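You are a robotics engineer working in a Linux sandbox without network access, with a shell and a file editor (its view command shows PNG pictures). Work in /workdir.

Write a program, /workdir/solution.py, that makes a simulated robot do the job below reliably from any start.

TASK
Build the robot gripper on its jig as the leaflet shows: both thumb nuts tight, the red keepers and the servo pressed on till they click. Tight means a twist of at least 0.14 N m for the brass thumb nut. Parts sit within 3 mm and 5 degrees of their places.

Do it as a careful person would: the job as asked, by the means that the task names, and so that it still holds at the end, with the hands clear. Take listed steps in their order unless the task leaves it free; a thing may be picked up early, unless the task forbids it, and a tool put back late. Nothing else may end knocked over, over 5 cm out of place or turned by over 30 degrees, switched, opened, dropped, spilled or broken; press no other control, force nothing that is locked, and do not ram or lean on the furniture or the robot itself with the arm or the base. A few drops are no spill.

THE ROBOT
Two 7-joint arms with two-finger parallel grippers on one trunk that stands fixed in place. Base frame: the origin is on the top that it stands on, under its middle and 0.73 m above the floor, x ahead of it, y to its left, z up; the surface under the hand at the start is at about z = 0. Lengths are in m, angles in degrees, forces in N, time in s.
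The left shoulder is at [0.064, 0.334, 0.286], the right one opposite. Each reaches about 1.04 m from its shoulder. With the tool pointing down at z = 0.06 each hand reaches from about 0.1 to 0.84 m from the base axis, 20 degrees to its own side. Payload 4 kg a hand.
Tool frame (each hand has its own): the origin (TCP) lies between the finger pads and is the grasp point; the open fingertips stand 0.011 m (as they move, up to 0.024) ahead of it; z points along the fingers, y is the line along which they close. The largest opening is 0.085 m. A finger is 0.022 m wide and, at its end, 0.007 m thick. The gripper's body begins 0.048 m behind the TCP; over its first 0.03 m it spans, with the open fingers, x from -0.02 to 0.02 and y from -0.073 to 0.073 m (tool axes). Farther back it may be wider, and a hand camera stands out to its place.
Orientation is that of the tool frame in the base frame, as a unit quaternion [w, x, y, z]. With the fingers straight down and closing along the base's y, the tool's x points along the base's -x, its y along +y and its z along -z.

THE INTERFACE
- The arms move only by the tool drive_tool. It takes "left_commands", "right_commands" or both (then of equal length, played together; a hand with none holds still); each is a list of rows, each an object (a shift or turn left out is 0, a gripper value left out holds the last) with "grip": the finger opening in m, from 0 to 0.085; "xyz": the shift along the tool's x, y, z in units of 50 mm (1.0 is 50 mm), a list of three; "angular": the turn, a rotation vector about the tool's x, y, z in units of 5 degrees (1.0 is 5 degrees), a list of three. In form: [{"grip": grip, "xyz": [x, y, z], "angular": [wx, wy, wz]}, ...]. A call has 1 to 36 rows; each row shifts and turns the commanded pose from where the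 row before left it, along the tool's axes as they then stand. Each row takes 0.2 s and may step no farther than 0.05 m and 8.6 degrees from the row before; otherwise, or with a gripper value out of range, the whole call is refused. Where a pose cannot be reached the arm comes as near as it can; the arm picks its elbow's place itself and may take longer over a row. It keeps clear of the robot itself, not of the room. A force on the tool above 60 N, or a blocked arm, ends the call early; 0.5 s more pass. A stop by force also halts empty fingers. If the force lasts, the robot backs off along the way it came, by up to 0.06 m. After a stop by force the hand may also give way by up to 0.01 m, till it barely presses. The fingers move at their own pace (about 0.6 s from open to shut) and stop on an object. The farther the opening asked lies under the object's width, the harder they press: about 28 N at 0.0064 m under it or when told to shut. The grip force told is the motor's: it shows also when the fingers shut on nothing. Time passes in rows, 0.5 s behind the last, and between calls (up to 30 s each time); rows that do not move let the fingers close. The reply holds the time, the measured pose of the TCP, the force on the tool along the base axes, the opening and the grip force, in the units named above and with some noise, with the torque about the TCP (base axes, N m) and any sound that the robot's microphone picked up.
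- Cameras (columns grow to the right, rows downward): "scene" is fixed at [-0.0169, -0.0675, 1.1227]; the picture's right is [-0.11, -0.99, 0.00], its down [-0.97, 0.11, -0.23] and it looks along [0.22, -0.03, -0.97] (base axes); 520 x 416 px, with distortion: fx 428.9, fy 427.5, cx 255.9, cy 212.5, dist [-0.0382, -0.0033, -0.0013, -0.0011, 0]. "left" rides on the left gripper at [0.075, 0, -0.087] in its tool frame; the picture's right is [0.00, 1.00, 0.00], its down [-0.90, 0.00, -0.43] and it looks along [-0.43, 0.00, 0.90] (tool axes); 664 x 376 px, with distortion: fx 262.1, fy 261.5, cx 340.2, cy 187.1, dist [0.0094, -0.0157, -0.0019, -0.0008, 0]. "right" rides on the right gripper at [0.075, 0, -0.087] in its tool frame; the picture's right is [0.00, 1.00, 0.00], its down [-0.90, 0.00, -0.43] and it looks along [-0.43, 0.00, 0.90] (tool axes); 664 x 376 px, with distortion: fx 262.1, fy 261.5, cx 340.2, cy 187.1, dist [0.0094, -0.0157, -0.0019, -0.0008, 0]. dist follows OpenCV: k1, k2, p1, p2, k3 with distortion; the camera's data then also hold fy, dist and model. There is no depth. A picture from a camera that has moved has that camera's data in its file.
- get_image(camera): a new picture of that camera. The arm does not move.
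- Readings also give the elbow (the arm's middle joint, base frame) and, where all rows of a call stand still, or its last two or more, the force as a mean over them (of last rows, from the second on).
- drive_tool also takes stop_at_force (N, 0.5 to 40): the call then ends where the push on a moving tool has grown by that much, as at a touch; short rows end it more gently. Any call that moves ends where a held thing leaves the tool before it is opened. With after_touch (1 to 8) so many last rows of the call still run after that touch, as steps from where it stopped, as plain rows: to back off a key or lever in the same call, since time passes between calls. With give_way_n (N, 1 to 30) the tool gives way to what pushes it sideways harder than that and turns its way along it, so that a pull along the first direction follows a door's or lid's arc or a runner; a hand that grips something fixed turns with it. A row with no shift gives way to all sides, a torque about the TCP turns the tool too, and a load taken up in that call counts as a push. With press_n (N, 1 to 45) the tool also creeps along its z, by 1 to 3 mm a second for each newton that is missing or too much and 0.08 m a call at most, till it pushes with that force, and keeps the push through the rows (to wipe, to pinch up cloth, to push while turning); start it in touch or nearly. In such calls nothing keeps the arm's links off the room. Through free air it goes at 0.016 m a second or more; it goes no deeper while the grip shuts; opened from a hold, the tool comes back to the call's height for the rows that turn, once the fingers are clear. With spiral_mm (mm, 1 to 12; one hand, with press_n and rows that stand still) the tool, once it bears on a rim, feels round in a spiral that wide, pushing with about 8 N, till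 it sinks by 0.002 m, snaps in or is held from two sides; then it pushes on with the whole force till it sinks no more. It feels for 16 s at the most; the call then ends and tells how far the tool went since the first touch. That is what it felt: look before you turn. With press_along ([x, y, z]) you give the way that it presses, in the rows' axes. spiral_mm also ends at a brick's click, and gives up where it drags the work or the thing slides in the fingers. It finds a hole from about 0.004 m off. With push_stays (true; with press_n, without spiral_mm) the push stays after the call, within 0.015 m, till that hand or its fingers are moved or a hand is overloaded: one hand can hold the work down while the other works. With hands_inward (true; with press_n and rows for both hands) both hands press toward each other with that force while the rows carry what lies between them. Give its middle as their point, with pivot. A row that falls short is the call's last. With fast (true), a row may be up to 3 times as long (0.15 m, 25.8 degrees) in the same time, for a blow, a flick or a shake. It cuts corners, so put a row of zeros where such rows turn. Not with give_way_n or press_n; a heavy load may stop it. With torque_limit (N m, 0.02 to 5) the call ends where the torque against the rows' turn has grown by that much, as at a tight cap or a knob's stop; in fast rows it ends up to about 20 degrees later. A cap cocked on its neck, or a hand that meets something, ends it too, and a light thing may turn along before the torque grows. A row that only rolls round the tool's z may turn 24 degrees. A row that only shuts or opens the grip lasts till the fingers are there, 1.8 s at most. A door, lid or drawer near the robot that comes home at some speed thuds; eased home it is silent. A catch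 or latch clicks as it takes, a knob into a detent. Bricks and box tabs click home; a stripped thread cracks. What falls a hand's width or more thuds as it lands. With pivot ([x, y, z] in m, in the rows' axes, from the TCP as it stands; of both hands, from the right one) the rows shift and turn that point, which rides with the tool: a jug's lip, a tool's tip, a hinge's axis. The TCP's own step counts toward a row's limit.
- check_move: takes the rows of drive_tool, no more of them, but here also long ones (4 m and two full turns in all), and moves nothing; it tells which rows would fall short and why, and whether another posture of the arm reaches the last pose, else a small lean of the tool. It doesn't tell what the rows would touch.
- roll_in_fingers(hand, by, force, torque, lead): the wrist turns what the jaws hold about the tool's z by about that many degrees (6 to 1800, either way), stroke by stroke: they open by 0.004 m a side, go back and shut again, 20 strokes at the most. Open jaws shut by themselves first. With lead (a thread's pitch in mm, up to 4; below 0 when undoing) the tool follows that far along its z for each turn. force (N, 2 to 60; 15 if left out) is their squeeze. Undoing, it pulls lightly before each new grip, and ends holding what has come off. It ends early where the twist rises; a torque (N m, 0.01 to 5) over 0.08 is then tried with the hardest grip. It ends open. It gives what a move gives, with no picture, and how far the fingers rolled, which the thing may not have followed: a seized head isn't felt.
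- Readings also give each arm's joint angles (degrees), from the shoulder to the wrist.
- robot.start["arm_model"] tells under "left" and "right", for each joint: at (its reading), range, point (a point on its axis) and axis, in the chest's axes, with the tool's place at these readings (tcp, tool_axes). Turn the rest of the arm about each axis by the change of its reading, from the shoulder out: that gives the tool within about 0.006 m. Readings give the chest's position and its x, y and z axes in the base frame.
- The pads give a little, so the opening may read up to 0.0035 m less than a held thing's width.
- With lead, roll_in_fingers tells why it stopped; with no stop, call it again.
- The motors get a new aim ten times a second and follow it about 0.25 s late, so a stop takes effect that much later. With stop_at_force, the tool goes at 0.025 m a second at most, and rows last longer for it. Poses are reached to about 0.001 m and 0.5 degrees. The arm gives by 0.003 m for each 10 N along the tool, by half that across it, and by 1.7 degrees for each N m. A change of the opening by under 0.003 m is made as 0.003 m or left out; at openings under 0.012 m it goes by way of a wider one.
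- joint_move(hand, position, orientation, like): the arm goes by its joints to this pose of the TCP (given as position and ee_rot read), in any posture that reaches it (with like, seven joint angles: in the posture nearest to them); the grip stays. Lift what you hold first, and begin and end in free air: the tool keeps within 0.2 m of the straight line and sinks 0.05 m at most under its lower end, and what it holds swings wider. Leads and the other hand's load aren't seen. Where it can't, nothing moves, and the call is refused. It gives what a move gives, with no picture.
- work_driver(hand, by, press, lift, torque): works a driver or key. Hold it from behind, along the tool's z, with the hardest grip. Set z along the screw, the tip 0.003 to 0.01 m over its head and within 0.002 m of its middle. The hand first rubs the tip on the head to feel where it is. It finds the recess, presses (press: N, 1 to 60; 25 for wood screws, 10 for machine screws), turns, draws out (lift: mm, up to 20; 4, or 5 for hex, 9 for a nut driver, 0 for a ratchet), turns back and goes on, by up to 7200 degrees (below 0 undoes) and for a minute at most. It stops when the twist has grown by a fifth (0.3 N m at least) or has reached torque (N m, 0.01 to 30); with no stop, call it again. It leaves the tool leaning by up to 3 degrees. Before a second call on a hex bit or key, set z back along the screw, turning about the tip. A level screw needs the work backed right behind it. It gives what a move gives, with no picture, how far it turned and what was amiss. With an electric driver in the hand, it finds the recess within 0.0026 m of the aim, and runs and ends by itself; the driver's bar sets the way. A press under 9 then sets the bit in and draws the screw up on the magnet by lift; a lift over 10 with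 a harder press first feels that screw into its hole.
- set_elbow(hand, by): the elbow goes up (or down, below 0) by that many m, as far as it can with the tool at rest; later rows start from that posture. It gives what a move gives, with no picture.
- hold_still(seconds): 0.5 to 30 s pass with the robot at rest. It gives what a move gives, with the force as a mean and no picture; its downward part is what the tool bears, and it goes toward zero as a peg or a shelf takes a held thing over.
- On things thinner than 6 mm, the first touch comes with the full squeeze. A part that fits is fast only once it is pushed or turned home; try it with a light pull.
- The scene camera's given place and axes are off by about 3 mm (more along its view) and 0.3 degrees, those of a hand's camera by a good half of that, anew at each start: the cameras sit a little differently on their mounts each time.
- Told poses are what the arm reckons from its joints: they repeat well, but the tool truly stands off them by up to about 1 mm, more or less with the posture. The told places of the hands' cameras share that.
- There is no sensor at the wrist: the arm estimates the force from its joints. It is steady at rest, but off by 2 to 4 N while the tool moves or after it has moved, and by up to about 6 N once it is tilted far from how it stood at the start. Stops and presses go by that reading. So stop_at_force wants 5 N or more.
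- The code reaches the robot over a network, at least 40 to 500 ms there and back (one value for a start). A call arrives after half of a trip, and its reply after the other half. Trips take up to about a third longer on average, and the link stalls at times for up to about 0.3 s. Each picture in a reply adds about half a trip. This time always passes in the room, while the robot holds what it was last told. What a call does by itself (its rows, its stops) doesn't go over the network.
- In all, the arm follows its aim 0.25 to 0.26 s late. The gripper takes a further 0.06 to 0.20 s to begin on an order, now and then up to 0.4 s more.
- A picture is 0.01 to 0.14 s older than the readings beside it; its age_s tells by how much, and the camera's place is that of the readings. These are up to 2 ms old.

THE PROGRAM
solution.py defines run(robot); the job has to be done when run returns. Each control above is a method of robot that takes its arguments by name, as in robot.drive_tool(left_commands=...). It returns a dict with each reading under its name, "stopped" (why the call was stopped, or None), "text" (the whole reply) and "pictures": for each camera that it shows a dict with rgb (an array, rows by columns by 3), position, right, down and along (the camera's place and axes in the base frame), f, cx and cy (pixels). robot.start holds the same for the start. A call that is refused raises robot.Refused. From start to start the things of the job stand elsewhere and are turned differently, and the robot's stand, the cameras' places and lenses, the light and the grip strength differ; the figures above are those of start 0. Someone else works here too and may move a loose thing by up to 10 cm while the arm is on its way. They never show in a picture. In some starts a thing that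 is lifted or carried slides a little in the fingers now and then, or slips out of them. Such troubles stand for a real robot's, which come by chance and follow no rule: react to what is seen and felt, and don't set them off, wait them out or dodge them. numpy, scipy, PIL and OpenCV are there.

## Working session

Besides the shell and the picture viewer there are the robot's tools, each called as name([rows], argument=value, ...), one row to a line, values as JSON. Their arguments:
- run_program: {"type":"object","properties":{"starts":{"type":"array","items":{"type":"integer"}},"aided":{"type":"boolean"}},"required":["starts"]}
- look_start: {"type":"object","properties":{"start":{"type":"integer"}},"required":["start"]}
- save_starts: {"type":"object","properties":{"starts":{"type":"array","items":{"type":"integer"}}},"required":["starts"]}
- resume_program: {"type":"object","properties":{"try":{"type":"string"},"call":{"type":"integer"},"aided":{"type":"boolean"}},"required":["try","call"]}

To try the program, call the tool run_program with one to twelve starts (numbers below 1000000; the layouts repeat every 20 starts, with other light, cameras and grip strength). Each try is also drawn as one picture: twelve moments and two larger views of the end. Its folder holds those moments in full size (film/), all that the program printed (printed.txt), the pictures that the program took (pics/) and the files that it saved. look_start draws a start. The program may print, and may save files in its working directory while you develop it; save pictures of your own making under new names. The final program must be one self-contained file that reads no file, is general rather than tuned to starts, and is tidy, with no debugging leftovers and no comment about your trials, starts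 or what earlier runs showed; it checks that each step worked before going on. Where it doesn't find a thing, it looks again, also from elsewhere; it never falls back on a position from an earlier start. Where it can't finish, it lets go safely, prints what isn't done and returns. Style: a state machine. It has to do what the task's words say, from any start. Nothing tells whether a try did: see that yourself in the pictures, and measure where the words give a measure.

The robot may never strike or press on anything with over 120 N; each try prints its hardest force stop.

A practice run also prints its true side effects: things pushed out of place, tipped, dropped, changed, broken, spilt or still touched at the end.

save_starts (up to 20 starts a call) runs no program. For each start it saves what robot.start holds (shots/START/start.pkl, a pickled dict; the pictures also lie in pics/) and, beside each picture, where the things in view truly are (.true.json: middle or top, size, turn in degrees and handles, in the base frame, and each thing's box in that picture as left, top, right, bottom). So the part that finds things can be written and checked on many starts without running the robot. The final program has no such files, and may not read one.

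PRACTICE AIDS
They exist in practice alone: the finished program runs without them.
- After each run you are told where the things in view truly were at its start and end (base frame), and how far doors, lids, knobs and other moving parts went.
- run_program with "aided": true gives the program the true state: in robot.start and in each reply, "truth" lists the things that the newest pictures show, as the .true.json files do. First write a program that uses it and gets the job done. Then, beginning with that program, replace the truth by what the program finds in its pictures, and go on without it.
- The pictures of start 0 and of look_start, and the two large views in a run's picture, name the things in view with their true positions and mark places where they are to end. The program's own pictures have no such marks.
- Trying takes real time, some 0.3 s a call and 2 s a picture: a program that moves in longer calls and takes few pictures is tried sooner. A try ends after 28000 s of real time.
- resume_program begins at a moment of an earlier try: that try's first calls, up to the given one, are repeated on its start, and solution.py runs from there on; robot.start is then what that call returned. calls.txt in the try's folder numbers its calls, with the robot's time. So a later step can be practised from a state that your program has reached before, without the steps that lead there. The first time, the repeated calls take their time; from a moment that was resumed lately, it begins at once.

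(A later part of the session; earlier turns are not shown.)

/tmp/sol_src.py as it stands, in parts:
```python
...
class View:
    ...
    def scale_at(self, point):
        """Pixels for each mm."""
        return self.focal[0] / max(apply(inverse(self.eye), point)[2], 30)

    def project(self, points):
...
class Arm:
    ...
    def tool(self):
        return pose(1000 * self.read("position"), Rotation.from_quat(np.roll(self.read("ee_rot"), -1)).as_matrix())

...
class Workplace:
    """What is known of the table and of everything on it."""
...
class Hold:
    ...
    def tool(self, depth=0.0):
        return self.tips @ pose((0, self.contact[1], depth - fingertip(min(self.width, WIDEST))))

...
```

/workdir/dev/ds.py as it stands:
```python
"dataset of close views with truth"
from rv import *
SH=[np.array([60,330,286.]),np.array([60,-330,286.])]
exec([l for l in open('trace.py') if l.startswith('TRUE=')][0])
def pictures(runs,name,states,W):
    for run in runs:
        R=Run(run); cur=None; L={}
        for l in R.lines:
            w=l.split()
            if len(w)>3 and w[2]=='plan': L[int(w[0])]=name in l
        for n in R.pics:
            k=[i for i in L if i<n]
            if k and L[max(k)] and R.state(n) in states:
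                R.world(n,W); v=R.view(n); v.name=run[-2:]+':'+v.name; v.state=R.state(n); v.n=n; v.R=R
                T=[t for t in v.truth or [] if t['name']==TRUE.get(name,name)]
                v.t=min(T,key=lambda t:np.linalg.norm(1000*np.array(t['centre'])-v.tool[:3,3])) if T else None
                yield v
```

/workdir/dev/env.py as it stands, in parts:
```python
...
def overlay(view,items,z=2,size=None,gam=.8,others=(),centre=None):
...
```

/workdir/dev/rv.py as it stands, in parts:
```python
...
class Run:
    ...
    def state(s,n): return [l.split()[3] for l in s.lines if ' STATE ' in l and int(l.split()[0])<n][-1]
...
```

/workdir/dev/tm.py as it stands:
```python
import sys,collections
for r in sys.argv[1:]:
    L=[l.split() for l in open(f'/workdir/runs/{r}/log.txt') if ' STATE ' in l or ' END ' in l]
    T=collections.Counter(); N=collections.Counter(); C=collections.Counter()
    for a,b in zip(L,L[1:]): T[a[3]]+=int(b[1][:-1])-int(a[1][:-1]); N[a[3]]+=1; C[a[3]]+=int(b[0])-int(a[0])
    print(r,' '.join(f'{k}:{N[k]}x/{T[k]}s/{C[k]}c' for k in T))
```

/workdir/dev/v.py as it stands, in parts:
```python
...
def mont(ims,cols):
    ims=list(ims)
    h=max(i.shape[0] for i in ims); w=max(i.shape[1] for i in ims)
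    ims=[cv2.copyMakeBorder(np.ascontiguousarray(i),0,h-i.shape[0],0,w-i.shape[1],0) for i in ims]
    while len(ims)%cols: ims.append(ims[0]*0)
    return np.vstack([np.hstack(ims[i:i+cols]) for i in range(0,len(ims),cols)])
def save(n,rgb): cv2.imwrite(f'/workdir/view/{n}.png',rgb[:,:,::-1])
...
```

run_program(starts=[2,3,4,5,6,7,9,10,16,18,19], aided=true)

```text
start 2: the program ran to its end; ended at 1182 s after 484 calls; force stops 0; side effects: none; picture: runs/017_start2/film.png
truly, at the start (base frame, m): white palm plate middle [0.318, 0.11, 0.034], turned 46.0 degrees; yellow-dot gripper finger middle [0.52, 0.303, 0.015], turned 12.0 degrees; yellow gear arm middle [0.183, -0.042, 0.008], turned -13.0 degrees; orange link middle [0.282, -0.315, 0.009], turned -92.0 degrees; blue-dot gripper finger middle [0.515, 0.387, 0.021], turned -86.0 degrees; blue gear arm middle [0.365, -0.256, 0.017], turned -109.0 degrees; orange link middle [0.341, -0.344, 0.01], turned -91.0 degrees; aluminium wrist stub middle [0.349, 0.467, 0.011], turned 130.0 degrees; white cover plate middle [0.474, 0.053, 0.008], turned 5.0 degrees; red pin keeper middle [0.27, -0.425, 0.017], turned 0.0 degrees; red pin keeper middle [0.32, -0.425, 0.017], turned 0.0 degrees; brass thumb nut middle [0.371, -0.369, 0.011], turned -32.0 degrees; brass thumb nut middle [0.411, -0.048, 0.007], turned 54.0 degrees; black servo middle [0.462, -0.077, 0.019], turned 121.0 degrees; leaflet middle [0.624, 0.0, 0.133], turned -90.0 degrees
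truly, at the end (base frame, m): white palm plate middle [0.32, 0.01, 0.029], turned -180.0 degrees; yellow-dot gripper finger middle [0.361, -0.081, 0.023], turned 166.0 degrees; yellow gear arm middle [0.35, -0.022, 0.028], turned -180.0 degrees; orange link middle [0.292, -0.054, 0.025], turned 35.0 degrees; blue-dot gripper finger middle [0.279, -0.081, 0.023], turned -166.0 degrees; blue gear arm middle [0.29, -0.021, 0.025], turned 180.0 degrees; orange link middle [0.349, -0.054, 0.025], turned -35.0 degrees; aluminium wrist stub middle [0.32, 0.074, 0.025], turned 179.0 degrees; white cover plate middle [0.323, 0.01, 0.037], turned -180.0 degrees; red pin keeper middle [0.268, -0.053, 0.034], turned -166.0 degrees; red pin keeper middle [0.372, -0.053, 0.034], turned -15.0 degrees; brass thumb nut middle [0.32, 0.07, 0.045], turned -64.0 degrees; black servo middle [0.326, -0.012, 0.054], turned -180.0 degrees
Trouble in state 'lay_down': there is no place to look from
Trouble in state 'approach': there is no place to look from
Trouble in state 'approach': there is no place to look from
Trouble in state 'approach': there is no place to look from
Trouble in state 'approach': there is no place to look from
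Trouble in state 'approach': there is no place to look from
The gripper is built.

start 3: the program ran to its end; ended at 1339 s after 761 calls; force stops 0; side effects: none; picture: runs/017_start3/film.png
truly, at the start (base frame, m): white palm plate middle [0.225, 0.219, 0.033], turned -45.0 degrees; yellow-dot gripper finger middle [0.166, 0.385, 0.017], turned -91.0 degrees; yellow gear arm middle [0.396, -0.064, 0.008], turned -95.0 degrees; orange link middle [0.305, -0.412, 0.009], turned -96.0 degrees; blue-dot gripper finger middle [0.315, 0.061, 0.023], turned 178.0 degrees; blue gear arm middle [0.323, -0.269, 0.017], turned -125.0 degrees; orange link middle [0.237, -0.359, 0.009], turned -92.0 degrees; aluminium wrist stub middle [0.211, -0.188, 0.014], turned 22.0 degrees; white cover plate middle [0.208, 0.051, 0.016], turned -153.0 degrees; red pin keeper middle [0.22, -0.475, 0.017], turned 0.0 degrees; red pin keeper middle [0.27, -0.475, 0.017], turned 0.0 degrees; brass thumb nut middle [0.386, -0.366, 0.011], turned 36.0 degrees; brass thumb nut middle [0.255, -0.068, 0.017], turned 43.0 degrees; black servo middle [0.044, -0.146, 0.019], turned 106.0 degrees; leaflet middle [0.568, -0.091, 0.133], turned -91.0 degrees
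truly, at the end (base frame, m): white palm plate middle [0.27, -0.04, 0.029], turned -180.0 degrees; yellow-dot gripper finger middle [0.311, -0.131, 0.023], turned 166.0 degrees; yellow gear arm middle [0.3, -0.072, 0.028], turned 180.0 degrees; orange link middle [0.299, -0.104, 0.025], turned -35.0 degrees; blue-dot gripper finger middle [0.229, -0.131, 0.023], turned -166.0 degrees; blue gear arm middle [0.24, -0.071, 0.025], turned -180.0 degrees; orange link middle [0.242, -0.103, 0.025], turned -145.0 degrees; aluminium wrist stub middle [0.27, 0.024, 0.025], turned 180.0 degrees; white cover plate middle [0.549, 0.223, 0.008], turned 105.0 degrees; red pin keeper middle [0.218, -0.103, 0.034], turned -166.0 degrees; red pin keeper middle [0.321, -0.104, 0.034], turned -13.0 degrees; brass thumb nut middle [0.386, -0.366, 0.011], turned 36.0 degrees; brass thumb nut middle [0.393, -0.136, 0.007], turned 46.0 degrees; black servo middle [0.044, -0.146, 0.019], turned 106.0 degrees
Trouble in state 'carry': stopped in row 11 (right hand): the held thing left the tool; the commanded pose is now the measured one
Not done: red keeper, cover plate, thumb nut, thumb nut, servo

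start 4: the program ran to its end; ended at 1148 s after 538 calls; force stops 0; side effects: none; picture: runs/017_start4/film.png
truly, at the start (base frame, m): white palm plate middle [0.232, 0.302, 0.03], turned -45.0 degrees; yellow-dot gripper finger middle [0.335, 0.282, 0.019], turned 176.0 degrees; yellow gear arm middle [0.544, -0.252, 0.008], turned 165.0 degrees; orange link middle [0.363, -0.308, 0.009], turned -106.0 degrees; blue-dot gripper finger middle [0.271, 0.453, 0.027], turned 131.0 degrees; blue gear arm middle [0.361, -0.19, 0.017], turned -122.0 degrees; orange link middle [0.432, -0.294, 0.009], turned -60.0 degrees; aluminium wrist stub middle [0.431, 0.284, 0.016], turned -152.0 degrees; white cover plate middle [0.218, 0.08, 0.013], turned 165.0 degrees; red pin keeper middle [0.304, -0.281, 0.009], turned 1.0 degrees; red pin keeper middle [0.282, -0.372, 0.012], turned 0.0 degrees; brass thumb nut middle [0.181, -0.029, 0.007], turned -10.0 degrees; brass thumb nut middle [0.364, -0.059, 0.015], turned 19.0 degrees; black servo middle [0.35, -0.012, 0.027], turned -21.0 degrees; leaflet middle [0.612, 0.173, 0.133], turned -89.0 degrees
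truly, at the end (base frame, m): white palm plate middle [0.32, 0.06, 0.029], turned 180.0 degrees; yellow-dot gripper finger middle [0.36, -0.031, 0.023], turned 166.0 degrees; yellow gear arm middle [0.35, 0.027, 0.028], turned -180.0 degrees; orange link middle [0.291, -0.004, 0.025], turned 35.0 degrees; blue-dot gripper finger middle [0.279, -0.031, 0.023], turned -166.0 degrees; blue gear arm middle [0.29, 0.029, 0.025], turned 179.0 degrees; orange link middle [0.348, -0.004, 0.025], turned -35.0 degrees; aluminium wrist stub middle [0.321, 0.124, 0.025], turned 179.0 degrees; white cover plate middle [0.324, 0.06, 0.037], turned 179.0 degrees; red pin keeper middle [0.372, -0.004, 0.034], turned -14.0 degrees; red pin keeper middle [0.268, -0.003, 0.034], turned -166.0 degrees; brass thumb nut middle [0.321, 0.12, 0.045], turned -133.0 degrees; brass thumb nut middle [0.32, 0.074, 0.045], turned 28.0 degrees; black servo middle [0.326, 0.038, 0.054], turned 180.0 degrees
The gripper is built.

start 5: the program ran to its end; ended at 1246 s after 576 calls; force stops 0; side effects: none; picture: runs/017_start5/film.png
truly, at the start (base frame, m): white palm plate middle [0.269, 0.324, 0.033], turned 47.0 degrees; yellow-dot gripper finger middle [0.405, 0.329, 0.023], turned 12.0 degrees; yellow gear arm middle [0.36, -0.45, 0.008], turned 174.0 degrees; orange link middle [0.382, -0.333, 0.009], turned -108.0 degrees; blue-dot gripper finger middle [0.354, 0.152, 0.023], turned 179.0 degrees; blue gear arm middle [0.361, -0.183, 0.017], turned -129.0 degrees; orange link middle [0.29, -0.295, 0.01], turned -98.0 degrees; aluminium wrist stub middle [0.439, 0.204, 0.011], turned 40.0 degrees; white cover plate middle [0.227, 0.201, 0.014], turned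 96.0 degrees; red pin keeper middle [0.27, -0.375, 0.017], turned 0.0 degrees; red pin keeper middle [0.333, -0.359, 0.009], turned 3.0 degrees; brass thumb nut middle [0.176, -0.053, 0.007], turned -26.0 degrees; brass thumb nut middle [0.178, -0.392, 0.007], turned -165.0 degrees; black servo middle [0.344, -0.003, 0.027], turned 68.0 degrees; leaflet middle [0.619, 0.056, 0.133], turned -89.0 degrees
truly, at the end (base frame, m): white palm plate middle [0.32, 0.06, 0.029], turned -180.0 degrees; yellow-dot gripper finger middle [0.36, -0.031, 0.023], turned 166.0 degrees; yellow gear arm middle [0.35, 0.028, 0.028], turned -180.0 degrees; orange link middle [0.292, -0.004, 0.025], turned -145.0 degrees; blue-dot gripper finger middle [0.279, -0.031, 0.023], turned -166.0 degrees; blue gear arm middle [0.29, 0.028, 0.025], turned -180.0 degrees; orange link middle [0.349, -0.004, 0.025], turned -35.0 degrees; aluminium wrist stub middle [0.32, 0.124, 0.025], turned 179.0 degrees; white cover plate middle [0.323, 0.06, 0.037], turned -180.0 degrees; red pin keeper middle [0.372, -0.004, 0.034], turned 165.0 degrees; red pin keeper middle [0.268, -0.003, 0.034], turned 13.0 degrees; brass thumb nut middle [0.32, 0.12, 0.045], turned -34.0 degrees; brass thumb nut middle [0.32, 0.074, 0.045], turned -128.0 degrees; black servo middle [0.326, 0.038, 0.054], turned -180.0 degrees
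Trouble in state 'approach': there is no place to look from
Trouble in state 'carry': stopped in row 9 (right hand): the held thing left the tool; the commanded pose is now the measured one
The gripper is built.

start 6: the program ran to its end; ended at 1605 s after 552 calls; force stops 0; side effects: none; picture: runs/017_start6/film.png
truly, at the start (base frame, m): white palm plate middle [0.232, 0.167, 0.028], turned 84.0 degrees; yellow-dot gripper finger middle [0.246, 0.63, 0.015], turned -96.0 degrees; yellow gear arm middle [0.341, 0.258, 0.019], turned 140.0 degrees; orange link middle [0.283, -0.169, 0.009], turned -95.0 degrees; blue-dot gripper finger middle [0.21, 0.364, 0.015], turned 16.0 degrees; blue gear arm middle [0.363, -0.087, 0.017], turned -124.0 degrees; orange link middle [0.441, -0.09, 0.009], turned -59.0 degrees; aluminium wrist stub middle [0.351, 0.114, 0.018], turned 165.0 degrees; white cover plate middle [0.417, 0.577, 0.012], turned 80.0 degrees; red pin keeper middle [0.37, -0.185, 0.009], turned 13.0 degrees; red pin keeper middle [0.418, -0.166, 0.009], turned 11.0 degrees; brass thumb nut middle [0.322, 0.018, 0.015], turned -83.0 degrees; brass thumb nut middle [0.481, 0.187, 0.007], turned 71.0 degrees; black servo middle [0.152, -0.215, 0.019], turned -43.0 degrees; leaflet middle [0.622, 0.162, 0.133], turned -90.0 degrees
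truly, at the end (base frame, m): white palm plate middle [0.32, 0.16, 0.029], turned 180.0 degrees; yellow-dot gripper finger middle [0.361, 0.069, 0.023], turned 166.0 degrees; yellow gear arm middle [0.35, 0.128, 0.028], turned -180.0 degrees; orange link middle [0.349, 0.096, 0.025], turned 145.0 degrees; blue-dot gripper finger middle [0.28, 0.069, 0.023], turned -166.0 degrees; blue gear arm middle [0.29, 0.128, 0.025], turned 180.0 degrees; orange link middle [0.292, 0.096, 0.025], turned -145.0 degrees; aluminium wrist stub middle [0.321, 0.224, 0.025], turned 179.0 degrees; white cover plate middle [0.324, 0.16, 0.037], turned 180.0 degrees; red pin keeper middle [0.268, 0.096, 0.034], turned 14.0 degrees; red pin keeper middle [0.372, 0.096, 0.034], turned -14.0 degrees; brass thumb nut middle [0.32, 0.22, 0.045], turned -112.0 degrees; brass thumb nut middle [0.607, -0.161, 0.01], turned 105.0 degrees; black servo middle [0.152, -0.215, 0.019], turned -43.0 degrees; leaflet middle [0.622, 0.162, 0.133], turned -90.0 degrees
Trouble in state 'put_aside': stopped in row 12 (left hand): the held thing left the tool; the commanded pose is now the measured one
Trouble in state 'carry': stopped in row 8 (left hand): the held thing left the tool; the commanded pose is now the measured one
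Trouble in state 'approach': there is no place to look from
Trouble in state 'approach': there is no place to look from
Trouble in state 'approach': there is no place to look from
Trouble in state 'approach': there is no place to look from
Trouble in state 'approach': there is no place to look from
Trouble in state 'approach': there is no place to look from
Trouble in state 'approach': there is no place to look from
Trouble in state 'approach': there is no place to look from
Trouble in state 'approach': there is no place to look from
Trouble in state 'approach': there is no place to look from
Trouble in state 'approach': there is no place to look from
Trouble in state 'approach': there is no place to look from
Trouble in state 'approach': there is no place to look from
Trouble in state 'approach': there is no place to look from
Trouble in state 'approach': there is no place to look from
Trouble in state 'approach': there is no place to look from
Trouble in state 'approach': there is no place to look from
Trouble in state 'approach': there is no place to look from
Trouble in state 'approach': there is no place to look from
Trouble in state 'approach': there is no place to look from
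Trouble in state 'approach': there is no place to look from
Trouble in state 'approach': there is no place to look from
Trouble in state 'approach': there is no place to look from
Trouble in state 'approach': there is no place to look from
Trouble in state 'approach': there is no place to look from
Trouble in state 'approach': there is no place to look from
Trouble in state 'approach': there is no place to look from
Trouble in state 'approach': there is no place to look from
Not done: thumb nut, servo

start 7: the program ran to its end; ended at 1278 s after 564 calls; force stops 0; side effects: none; picture: runs/017_start7/film.png
truly, at the start (base frame, m): white palm plate middle [0.208, 0.378, 0.023], turned -171.0 degrees; yellow-dot gripper finger middle [0.446, 0.392, 0.027], turned -15.0 degrees; yellow gear arm middle [0.443, -0.353, 0.017], turned 117.0 degrees; orange link middle [0.283, -0.35, 0.009], turned -93.0 degrees; blue-dot gripper finger middle [0.545, 0.337, 0.015], turned -141.0 degrees; blue gear arm middle [0.361, -0.235, 0.017], turned -127.0 degrees; orange link middle [0.343, -0.339, 0.01], turned -78.0 degrees; aluminium wrist stub middle [0.244, 0.114, 0.013], turned -105.0 degrees; white cover plate middle [0.359, 0.313, 0.02], turned -8.0 degrees; red pin keeper middle [0.27, -0.425, 0.017], turned 0.0 degrees; red pin keeper middle [0.359, -0.42, 0.009], turned -17.0 degrees; brass thumb nut middle [0.462, -0.194, 0.011], turned 9.0 degrees; black servo middle [0.454, -0.236, 0.023], turned -4.0 degrees; leaflet middle [0.613, -0.045, 0.133], turned -86.0 degrees
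truly, at the end (base frame, m): white palm plate middle [0.32, 0.01, 0.029], turned -180.0 degrees; yellow-dot gripper finger middle [0.361, -0.081, 0.023], turned 166.0 degrees; yellow gear arm middle [0.35, -0.022, 0.028], turned -180.0 degrees; orange link middle [0.292, -0.054, 0.025], turned -145.0 degrees; blue-dot gripper finger middle [0.28, -0.081, 0.023], turned -166.0 degrees; blue gear arm middle [0.29, -0.022, 0.025], turned -180.0 degrees; orange link middle [0.349, -0.054, 0.025], turned -35.0 degrees; aluminium wrist stub middle [0.32, 0.073, 0.025], turned 180.0 degrees; white cover plate middle [0.323, 0.01, 0.037], turned -179.0 degrees; red pin keeper middle [0.372, -0.053, 0.034], turned 166.0 degrees; red pin keeper middle [0.268, -0.054, 0.034], turned 14.0 degrees; brass thumb nut middle [0.32, 0.024, 0.045], turned 16.0 degrees; brass thumb nut middle [0.32, 0.07, 0.045], turned -30.0 degrees; black servo middle [0.326, -0.012, 0.054], turned -179.0 degrees
Trouble in state 'lay_down': there is no place to look from
The gripper is built.

start 9: the program ran to its end; ended at 1165 s after 525 calls; force stops 0; side effects: none; picture: runs/017_start9/film.png
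truly, at the start (base frame, m): white palm plate middle [0.219, 0.46, 0.029], turned 65.0 degrees; yellow-dot gripper finger middle [0.226, 0.587, 0.02], turned -123.0 degrees; yellow gear arm middle [0.3, 0.206, 0.016], turned 134.0 degrees; orange link middle [0.361, -0.181, 0.009], turned -66.0 degrees; blue-dot gripper finger middle [0.412, 0.649, 0.015], turned -65.0 degrees; blue gear arm middle [0.358, -0.069, 0.017], turned -123.0 degrees; orange link middle [0.286, -0.199, 0.009], turned -91.0 degrees; aluminium wrist stub middle [0.422, 0.065, 0.01], turned -13.0 degrees; white cover plate middle [0.361, 0.502, 0.02], turned -6.0 degrees; red pin keeper middle [0.27, -0.275, 0.017], turned 0.0 degrees; red pin keeper middle [0.32, -0.275, 0.017], turned 0.0 degrees; brass thumb nut middle [0.184, 0.007, 0.007], turned -34.0 degrees; brass thumb nut middle [0.309, 0.115, 0.017], turned -10.0 degrees; black servo middle [0.381, -0.342, 0.01], turned 11.0 degrees; leaflet middle [0.609, 0.182, 0.133], turned -90.0 degrees
truly, at the end (base frame, m): white palm plate middle [0.32, 0.16, 0.029], turned -180.0 degrees; yellow-dot gripper finger middle [0.36, 0.069, 0.023], turned 166.0 degrees; yellow gear arm middle [0.35, 0.128, 0.028], turned 180.0 degrees; orange link middle [0.349, 0.096, 0.025], turned -36.0 degrees; blue-dot gripper finger middle [0.28, 0.069, 0.023], turned -166.0 degrees; blue gear arm middle [0.29, 0.129, 0.025], turned -179.0 degrees; orange link middle [0.292, 0.096, 0.025], turned -145.0 degrees; aluminium wrist stub middle [0.32, 0.224, 0.025], turned 179.0 degrees; white cover plate middle [0.323, 0.16, 0.037], turned -180.0 degrees; red pin keeper middle [0.268, 0.096, 0.034], turned 14.0 degrees; red pin keeper middle [0.372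, 0.097, 0.034], turned -14.0 degrees; brass thumb nut middle [0.32, 0.174, 0.045], turned 9.0 degrees; brass thumb nut middle [0.32, 0.22, 0.045], turned -45.0 degrees; black servo middle [0.326, 0.138, 0.054], turned -180.0 degrees
The gripper is built.

start 10: the program ran to its end; ended at 269 s after 151 calls; force stops 0; side effects: none; picture: runs/017_start10/film.png
truly, at the start (base frame, m): white palm plate middle [0.247, 0.468, 0.033], turned 78.0 degrees; yellow-dot gripper finger middle [0.26, 0.326, 0.014], turned 10.0 degrees; yellow gear arm middle [0.34, -0.19, 0.016], turned -54.0 degrees; orange link middle [0.24, -0.204, 0.01], turned -86.0 degrees; blue-dot gripper finger middle [0.483, 0.49, 0.017], turned 97.0 degrees; blue gear arm middle [0.31, -0.073, 0.017], turned -129.0 degrees; orange link middle [0.282, -0.193, 0.009], turned -91.0 degrees; aluminium wrist stub middle [0.283, 0.159, 0.018], turned 109.0 degrees; white cover plate middle [0.207, 0.25, 0.017], turned 96.0 degrees; red pin keeper middle [0.22, -0.275, 0.017], turned 0.0 degrees; red pin keeper middle [0.27, -0.275, 0.017], turned 0.0 degrees; brass thumb nut middle [0.48, -0.139, 0.007], turned -121.0 degrees; brass thumb nut middle [0.212, -0.32, 0.007], turned 23.0 degrees; leaflet middle [0.58, 0.149, 0.133], turned -91.0 degrees
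truly, at the end (base frame, m): white palm plate middle [0.247, 0.469, 0.033], turned 78.0 degrees; yellow-dot gripper finger middle [0.26, 0.326, 0.014], turned 10.0 degrees; orange link middle [0.24, -0.204, 0.01], turned -86.0 degrees; blue-dot gripper finger middle [0.483, 0.49, 0.017], turned 97.0 degrees; aluminium wrist stub middle [0.416, 0.14, 0.01], turned 165.0 degrees; white cover plate middle [0.079, 0.176, 0.008], turned 60.0 degrees; red pin keeper middle [0.22, -0.275, 0.017], turned 0.0 degrees; red pin keeper middle [0.27, -0.275, 0.017], turned 0.0 degrees; brass thumb nut middle [0.212, -0.32, 0.007], turned 23.0 degrees; black servo middle [0.406, 0.031, 0.019], turned -30.0 degrees
Trouble in state 'put_aside': there is no free spot on the table
Trouble in state 'put_aside': there is no free spot on the table
Trouble in state 'put_aside': there is no free spot on the table
Trouble in state 'put_aside': there is no free spot on the table
Trouble in state 'put_aside': there is no free spot on the table
Trouble in state 'put_aside': there is no free spot on the table
Trouble in state 'put_aside': there is no free spot on the table
Trouble in state 'put_aside': there is no free spot on the table
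Trouble in state 'put_aside': there is no free spot on the table
Trouble in state 'put_aside': there is no free spot on the table
Trouble in state 'put_aside': there is no free spot on the table
Trouble in state 'put_aside': there is no free spot on the table
Trouble in state 'put_aside': there is no free spot on the table
Trouble in state 'put_aside': there is no free spot on the table
Trouble in state 'put_aside': there is no free spot on the table
Trouble in state 'put_aside': there is no free spot on the table
Trouble in state 'put_aside': there is no free spot on the table
Trouble in state 'put_aside': there is no free spot on the table
Trouble in state 'put_aside': there is no free spot on the table
Trouble in state 'put_aside': there is no free spot on the table
Trouble in state 'put_aside': there is no free spot on the table
Trouble in state 'put_aside': there is no free spot on the table
Trouble in state 'put_aside': there is no free spot on the table
Trouble in state 'put_aside': there is no free spot on the table
Trouble in state 'put_aside': there is no free spot on the table
Trouble in state 'put_aside': there is no free spot on the table
Trouble in state 'put_aside': there is no free spot on the table
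Trouble in state 'put_aside': there is no free spot on the table
Trouble in state 'put_aside': there is no free spot on the table
Trouble in state 'put_aside': there is no free spot on the table
Not done: palm plate, blue-dot finger, yellow-dot finger, orange link, orange link, blue gear arm, yellow gear arm, wrist stub, red keeper, red keeper, cover plate, thumb nut, thumb nut, servo

start 16: the program ran to its end; ended at 1267 s after 509 calls; force stops 0; side effects: none; picture: runs/017_start16/film.png
truly, at the start (base frame, m): white palm plate middle [0.331, 0.369, 0.033], turned -162.0 degrees; yellow-dot gripper finger middle [0.403, 0.536, 0.017], turned -151.0 degrees; yellow gear arm middle [0.532, -0.222, 0.008], turned -42.0 degrees; orange link middle [0.258, -0.279, 0.009], turned -89.0 degrees; blue-dot gripper finger middle [0.437, 0.229, 0.019], turned -77.0 degrees; blue gear arm middle [0.358, -0.173, 0.017], turned -121.0 degrees; orange link middle [0.404, -0.266, 0.009], turned -95.0 degrees; aluminium wrist stub middle [0.208, -0.086, 0.01], turned -23.0 degrees; white cover plate middle [0.34, 0.127, 0.016], turned 95.0 degrees; red pin keeper middle [0.27, -0.375, 0.017], turned 0.0 degrees; red pin keeper middle [0.358, -0.354, 0.009], turned 4.0 degrees; brass thumb nut middle [0.484, 0.003, 0.007], turned 125.0 degrees; brass thumb nut middle [0.451, -0.203, 0.011], turned 89.0 degrees; black servo middle [0.226, -0.196, 0.013], turned 80.0 degrees; leaflet middle [0.617, 0.116, 0.133], turned -91.0 degrees
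truly, at the end (base frame, m): white palm plate middle [0.32, 0.06, 0.029], turned 180.0 degrees; yellow-dot gripper finger middle [0.361, -0.031, 0.023], turned 166.0 degrees; yellow gear arm middle [0.35, 0.028, 0.028], turned 179.0 degrees; orange link middle [0.349, -0.004, 0.025], turned 144.0 degrees; blue-dot gripper finger middle [0.279, -0.031, 0.023], turned -166.0 degrees; blue gear arm middle [0.29, 0.028, 0.025], turned -180.0 degrees; orange link middle [0.291, -0.004, 0.025], turned -144.0 degrees; aluminium wrist stub middle [0.32, 0.124, 0.025], turned 179.0 degrees; white cover plate middle [0.323, 0.06, 0.037], turned 180.0 degrees; red pin keeper middle [0.372, -0.004, 0.034], turned 166.0 degrees; red pin keeper middle [0.268, -0.004, 0.034], turned 15.0 degrees; brass thumb nut middle [0.32, 0.12, 0.045], turned 54.0 degrees; brass thumb nut middle [0.32, 0.074, 0.045], turned 149.0 degrees; black servo middle [0.326, 0.038, 0.054], turned 180.0 degrees
The gripper is built.

start 18: the program ran to its end; ended at 1411 s after 579 calls; force stops 0; side effects: none; picture: runs/017_start18/film.png
truly, at the start (base frame, m): white palm plate middle [0.227, 0.254, 0.03], turned -104.0 degrees; yellow-dot gripper finger middle [0.28, 0.443, 0.016], turned 64.0 degrees; yellow gear arm middle [0.198, 0.085, 0.008], turned -41.0 degrees; orange link middle [0.285, -0.399, 0.009], turned -85.0 degrees; blue-dot gripper finger middle [0.531, 0.346, 0.015], turned -36.0 degrees; blue gear arm middle [0.37, -0.272, 0.017], turned -125.0 degrees; orange link middle [0.305, -0.299, 0.009], turned -93.0 degrees; aluminium wrist stub middle [0.408, -0.002, 0.011], turned 3.0 degrees; white cover plate middle [0.381, 0.236, 0.02], turned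 166.0 degrees; red pin keeper middle [0.27, -0.475, 0.017], turned 0.0 degrees; red pin keeper middle [0.32, -0.475, 0.017], turned 0.0 degrees; brass thumb nut middle [0.388, -0.429, 0.014], turned -41.0 degrees; brass thumb nut middle [0.437, -0.467, 0.011], turned -81.0 degrees; black servo middle [0.121, -0.176, 0.019], turned 135.0 degrees; leaflet middle [0.611, -0.031, 0.133], turned -91.0 degrees
truly, at the end (base frame, m): white palm plate middle [0.32, -0.04, 0.029], turned 180.0 degrees; yellow-dot gripper finger middle [0.361, -0.131, 0.023], turned 166.0 degrees; orange link middle [0.291, -0.104, 0.025], turned 35.0 degrees; blue-dot gripper finger middle [0.279, -0.131, 0.023], turned -166.0 degrees; blue gear arm middle [0.29, -0.071, 0.025], turned -180.0 degrees; aluminium wrist stub middle [0.321, 0.024, 0.025], turned 178.0 degrees; white cover plate middle [0.323, -0.04, 0.037], turned 180.0 degrees; red pin keeper middle [0.268, -0.104, 0.034], turned -166.0 degrees; brass thumb nut middle [0.32, 0.02, 0.045], turned 103.0 degrees; brass thumb nut middle [0.32, -0.026, 0.045], turned -35.0 degrees; black servo middle [0.326, -0.062, 0.054], turned 180.0 degrees; leaflet middle [0.611, -0.031, 0.133], turned -91.0 degrees
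Trouble in state 'align': the orange link has left the hand
Trouble in state 'carry': stopped in row 24 (right hand): the held thing left the tool; the commanded pose is now the measured one
The gripper is built.

start 19: the program ran to its end; ended at 1431 s after 581 calls; force stops 0; side effects: none; picture: runs/017_start19/film.png
truly, at the start (base frame, m): white palm plate middle [0.308, 0.362, 0.033], turned 0.0 degrees; yellow-dot gripper finger middle [0.367, 0.518, 0.024], turned 2.0 degrees; yellow gear arm middle [0.258, 0.032, 0.016], turned -127.0 degrees; orange link middle [0.231, -0.254, 0.012], turned -90.0 degrees; blue-dot gripper finger middle [0.462, 0.477, 0.015], turned 178.0 degrees; blue gear arm middle [0.313, -0.131, 0.017], turned -129.0 degrees; orange link middle [0.282, -0.224, 0.011], turned -88.0 degrees; aluminium wrist stub middle [0.4, 0.369, 0.017], turned 180.0 degrees; white cover plate middle [0.362, 0.149, 0.014], turned -107.0 degrees; red pin keeper middle [0.22, -0.325, 0.017], turned 0.0 degrees; red pin keeper middle [0.325, -0.237, 0.009], turned -14.0 degrees; brass thumb nut middle [0.364, -0.329, 0.011], turned 123.0 degrees; brass thumb nut middle [0.367, -0.256, 0.011], turned 59.0 degrees; black servo middle [0.064, -0.143, 0.019], turned -27.0 degrees; leaflet middle [0.567, 0.044, 0.133], turned -91.0 degrees
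truly, at the end (base frame, m): white palm plate middle [0.27, 0.11, 0.029], turned 179.0 degrees; yellow-dot gripper finger middle [0.311, 0.019, 0.023], turned 166.0 degrees; yellow gear arm middle [0.3, 0.078, 0.028], turned -180.0 degrees; orange link middle [0.241, 0.046, 0.025], turned -145.0 degrees; blue-dot gripper finger middle [0.229, 0.019, 0.023], turned -166.0 degrees; blue gear arm middle [0.24, 0.079, 0.025], turned 180.0 degrees; orange link middle [0.299, 0.046, 0.025], turned -35.0 degrees; aluminium wrist stub middle [0.271, 0.173, 0.025], turned 179.0 degrees; white cover plate middle [0.273, 0.11, 0.037], turned 179.0 degrees; red pin keeper middle [0.218, 0.047, 0.034], turned 14.0 degrees; red pin keeper middle [0.322, 0.047, 0.034], turned -14.0 degrees; brass thumb nut middle [0.27, 0.124, 0.045], turned 62.0 degrees; brass thumb nut middle [0.271, 0.17, 0.045], turned -129.0 degrees; black servo middle [0.275, 0.088, 0.054], turned 179.0 degrees; leaflet middle [0.567, 0.044, 0.133], turned -91.0 degrees
Trouble in state 'carry': something is in the way
The gripper is built.
```

```bash
cd /workdir/runs; for s in 2 3 4 5 6 7 9 10 16 18 19; do echo -n "$s: "; grep "STATE choose" 017_start$s/log.txt | sed -n '1p;$p' | tr '\n' ' '; tail -1 017_start$s/log.txt; done; grep -h -B1 LADDER 017_*/log.txt | cut -c1-210; python3 ../dev/tm.py 017_start4 017_start9
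```

```text
2: 41 54s STATE choose 07:12 274 480 1176s STATE choose 07:54 274 484 1182s END cpu 174.44
3: 41 62s STATE choose 07:10 273 757 1333s STATE choose 08:04 273 761 1339s END cpu 127.03
4: 41 50s STATE choose 07:11 274 534 1142s STATE choose 07:53 274 538 1148s END cpu 147.53
5: 41 52s STATE choose 07:10 273 572 1240s STATE choose 07:54 273 576 1246s END cpu 161.45
6: 40 53s STATE choose 07:09 274 550 1582s STATE choose 07:56 274 552 1605s END cpu 708.52
7: 41 51s STATE choose 07:10 273 560 1272s STATE choose 07:55 273 564 1278s END cpu 193.59
9: 40 50s STATE choose 07:11 273 521 1158s STATE choose 07:50 273 525 1165s END cpu 169.31
10: 41 50s STATE choose 07:12 274 101 160s STATE choose 07:15 274 151 269s END cpu 141.28
16: 41 62s STATE choose 07:12 274 505 1260s STATE choose 07:54 274 509 1267s END cpu 140.76
18: 41 55s STATE choose 07:11 274 564 1366s STATE choose 07:58 274 579 1411s END cpu 233.73
19: 41 59s STATE choose 07:11 273 563 1374s STATE choose 07:55 273 581 1431s END cpu 211.00
574 1394s   ! roll_in_fingers {'stopped': 'the twist at the wrist rose to the torque asked for', 'fingers rolled': 2.0, 'strokes': 2}
575 1394s LADDER 0.22 [(0.045, 104.0)] [ 0.85 -0.13 -0.03]
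577 1410s   ! roll_in_fingers {'fingers rolled': 200.0, 'strokes': 2}
578 1410s LADDER 0.30 [(0.045, 103.0)] [ 0.55 -0.63  0.47]
--
573 1401s   ! roll_in_fingers {'stopped': 'the twist at the wrist rose to the torque asked for', 'fingers rolled': 2.0, 'strokes': 2}
574 1401s LADDER 0.22 [(0.045, -120.0)] [ 1.22 -0.91 -0.49]
576 1415s   ! roll_in_fingers {'stopped': 'the twist at the wrist rose to the torque asked for', 'fingers rolled': 22.0, 'strokes': 2}
577 1415s LADDER 0.30 [(0.045, -124.0)] [ 0.12 -0.31  0.31]
579 1429s   ! roll_in_fingers {'fingers rolled': 200.0, 'strokes': 2}
580 1429s LADDER 0.40 [(0.045, -129.0)] [ 2.02 -1.51  1.01]
017_start4 survey:1x/50s/41c choose:23x/0s/0c approach:20x/200s/132c grasp:19x/185s/99c put_aside:5x/16s/10c lay_down:5x/32s/35c carry:14x/78s/30c align:14x/44s/47c insert:14x/61s/42c inspect:16x/36s/48c press:3x/24s/12c tighten:2x/416s/38c finish:1x/6s/4c
017_start9 survey:1x/50s/40c choose:23x/0s/0c approach:20x/198s/124c grasp:18x/176s/94c put_aside:4x/17s/8c lay_down:4x/27s/28c carry:14x/83s/30c align:14x/53s/53c insert:14x/74s/44c inspect:16x/35s/48c press:3x/26s/12c tighten:2x/419s/40c finish:1x/7s/4c
```

```bash
cd /workdir/runs; grep -v "STATE\|near \|  jig\|touch" 017_start3/log.txt | awk '/plan red keeper/{f=1} f' | head -60 | cut -c1-200
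```

```text
350 615s plan red keeper right mount cost 12.02 w 15.00 27.00 hold [ 0.3 -0.   3. ] [ 0.17 -0.   -0.98] at [ 219. -479.   39.] roll 19 to [ 217. -100.   56.] -29
358 627s part red keeper ([ 218.8 -475.9   16.5] tilt 0.00) score 0.85 (true-est [1.2 0.9 0.5] tilt 0)
358 627s plan red keeper right mount cost 11.08 w 15.00 27.00 hold [ 0.3 -0.   3. ] [ 0.17 -0.   -0.98] at [ 219. -480.   39.] roll 19 to [ 217. -100.   56.] -29
361 634s closed 14.90 15.00 (0.52 0.29) 38.2
362 634s held 0.72 d [-0.1   1.09 -0.28] rot [ 0.05 -0.17  1.02] open 14.90
367 647s held 0.71 d [-0.73 -1.09 -0.12] rot [-0.08  0.14 -0.17] open 14.90
367 647s   room 3.85 0.00
371 653s short red keeper 1.58 [0.12 0.06 1.6 ] 0.26 [-1.5  1.8  0.9]
376 659s inspect red keeper 0.82 [ 0.05 -0.01  1.75] [-0.04 -0.12  0.06] (true-est [-0.   0.4 -0.6] tilt 0)
379 667s   ! drive_tool {'heard': 'snap'}
379 667s pressed 0.86 [ 0.16  0.4  -0.84]
380 669s plan red keeper right mount cost 2.17 w 15.00 27.00 hold [0.  0.  2.3] [ 0.  0. -1.] at [ 273. -475.   39.] roll -102 to [ 321. -104.   56.] -35
386 676s part red keeper ([ 269.7 -475.4   16.5] tilt 0.00) score 0.78 (true-est [0.3 0.4 0.5] tilt 0)
386 676s plan red keeper right mount cost 3.89 w 15.00 27.00 hold [-0.3  0.   3. ] [-0.17  0.   -0.98] at [ 270. -479.   39.] roll 28 to [ 322. -100.   56.] -24
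393 690s part red keeper ([ 269.  -475.8   16.5] tilt 0.00) score 0.84 (true-est [1.  0.8 0.5] tilt 0)
393 690s plan red keeper right mount cost 3.03 w 15.00 27.00 hold [-0.3  0.   3. ] [-0.17  0.   -0.98] at [ 269. -480.   39.] roll 28 to [ 322. -100.   56.] -24
396 697s closed 14.90 15.00 (0.78 0.60) 39.2
397 697s held 0.72 d [ 0.02  0.81 -0.38] rot [ 0.11 -0.38  0.21] open 14.90
400 703s   ! drive_tool {'stopped': 'stopped in row 11 (right hand): the held thing left the tool; the commanded pose is now the measured one', 'stopped in row 11 (right hand)': 'the held thing left t
400 703s TROUBLE stopped in row 11 (right hand): the held thing left the tool; the commanded pose is now the measured one
411 714s part red keeper ([ 286.8 -495.5   12. ] tilt 23.51) score 0.81 (true-est [2.2 1.5 1. ] tilt 167)
411 714s plan red keeper right mount cost 4.63 w 15.00 27.00 hold [6.  0.  4.4] [ 0.  0. -1.] at [ 290. -489.   36.] roll 27 to [ 320. -110.   58.] -36
417 720s part red keeper ([ 288.8 -494.4   13.9] tilt 13.28) score 0.82 (true-est [ 0.2  0.4 -0.9] tilt 167)
417 720s plan red keeper right mount cost 0.52 w 15.00 27.00 hold [0.  0.  1.2] [ 0.  0. -1.] at [ 294. -495.   35.] roll 1 to [ 321. -104.   55.] -35
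422 730s closed 14.90 15.00 (0.70 0.26) 38.9
423 730s held 0.70 d [ 0.07  1.29 -0.16] rot [ 0.14 -0.36 -0.6 ] open 14.90
427 740s held 0.74 d [-0.43 -1.09 -0.2 ] rot [ 0.27  0.03 -0.06] open 14.90
427 740s   room 1.09 0.00
431 747s short red keeper 0.27 [0.42 0.24 0.26] 0.09 [-0.5  1.1  0.4]
436 752s inspect red keeper 0.76 [ 0.16  0.   -0.37] [-0.18  0.77  0.02] (true-est [ 0.3  1.  -1.3] tilt 180)
439 760s pressed -0.59 [ 0.54  0.43 -0.98]
442 766s pressed -0.59 [-0.06 -0.47 -1.38]
448 774s inspect red keeper 0.77 [-0.12  0.06 -0.57] [-0.62 -0.34  0.21] (true-est [ 0.1  0.9 -1.5] tilt 180)
451 782s pressed -1.04 [ 0.84  0.21 -1.44]
454 789s pressed -1.04 [ 0.14  0.71 -1.44]
460 796s inspect red keeper 0.76 [-0.02  0.01  0.  ] [-0.22 -0.54 -0.  ] (true-est [ 0.4  0.2 -1.4] tilt 180)
463 804s pressed -1.00 [ 0.77  0.01 -1.51]
466 810s pressed -1.00 [ 0.37  0.11 -1.41]
472 818s inspect red keeper 0.75 [-0.24  0.05  0.14] [-0.28 -1.02  0.09] (true-est [-0.8  0.7 -1.6] tilt 180)
475 826s pressed -1.17 [ 0.93  0.01 -1.56]
478 832s pressed -1.17 [ 0.23  0.11 -1.66]
484 840s inspect red keeper 0.72 [-0.26  0.03  0.9 ] [ 0.28 -1.67  0.06] (true-est [-0.7 -0.1 -1.5] tilt 180)
487 848s pressed -1.13 [ 0.36  0.29 -1.42]
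490 854s pressed -1.13 [ 0.56  0.59 -1.72]
496 861s inspect red keeper 0.75 [-0.3   0.05  0.79] [ 0.2  -1.74  0.18] (true-est [-0.8  0.1 -1.5] tilt 180)
499 869s pressed -1.33 [ 0.84  0.61 -1.31]
502 875s pressed -1.33 [-0.06  1.11 -1.51]
508 882s inspect red keeper 0.76 [ 0.02 -0.07  0.84] [ 0.5  -0.88  0.03] (true-est [ 0.3 -0.1 -1.9] tilt 180)
511 890s pressed -1.48 [ 0.82  0.71 -1.86]
514 896s pressed -1.48 [ 0.62  0.21 -2.16]
520 904s inspect red keeper 0.74 [-0.21  0.    0.8 ] [ 0.37 -1.61  0.13] (true-est [ 0.2 -0.2 -1.8] tilt 180)
523 911s pressed -1.67 [ 0.5   0.56 -1.97]
526 917s pressed -1.67 [-0.   -0.54 -1.97]
532 925s inspect red keeper 0.73 [-0.13 -0.02  0.89] [ 0.39 -1.13  0.1 ] (true-est [ 0.3 -0.1 -1.5] tilt 180)
535 932s pressed -1.21 [ 0.25  0.03 -1.51]
538 939s pressed -1.21 [ 0.15 -0.47 -1.61]
544 946s inspect red keeper 0.74 [-0.23  0.01  1.09] [ 0.45 -1.57  0.11] (true-est [-1.   0.1 -1.5] tilt 180)
547 954s pressed -1.09 [ 1.    0.08 -1.45]
550 960s pressed -1.09 [-0.2   0.28 -1.75]
556 968s inspect red keeper 0.74 [-0.1  -0.04  1.07] [ 0.57 -1.29  0.16] (true-est [ 0.1 -0.2 -1.5] tilt 180)
```

```bash
cd /workdir/dev; python3 - <<'E'
from ds import *
W=Workplace(SH); ims=[]
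runs=[os.path.basename(d) for d in sorted(glob.glob('/workdir/runs/017_*'))]+['016_start0','016_start1','016_start17']
for name in ('red keeper','orange link'):
  cnt=collections.Counter()
  for v in pictures(runs,name,('grasp','inspect','lay_down'),W):
    t=v.t
    if t is None: continue
    c=1000*np.array(t['centre']); k=(round(t['tilt']/90),v.state=='inspect')
    if np.linalg.norm(c-v.tool[:3,3])>100: continue
    if v.state=='inspect' and t['tilt']>90 and name!='red keeper': print(v.name,name,t['tilt'])
    cnt[k]+=1
    if cnt[k]>3: continue
    v.name+=f' {v.state[:3]} {t["tilt"]}'
    ims.append(((name,k),overlay(v,[],(6 if 'red' in name else 4.5)/v.scale_at(c),(280,280),.8,centre=v.project(c))))
save('a',mont([i for k,i in sorted(ims,key=lambda x:x[0])],6))
E
```

```text
t0:314l orange link 180
17:244l orange link 180
```

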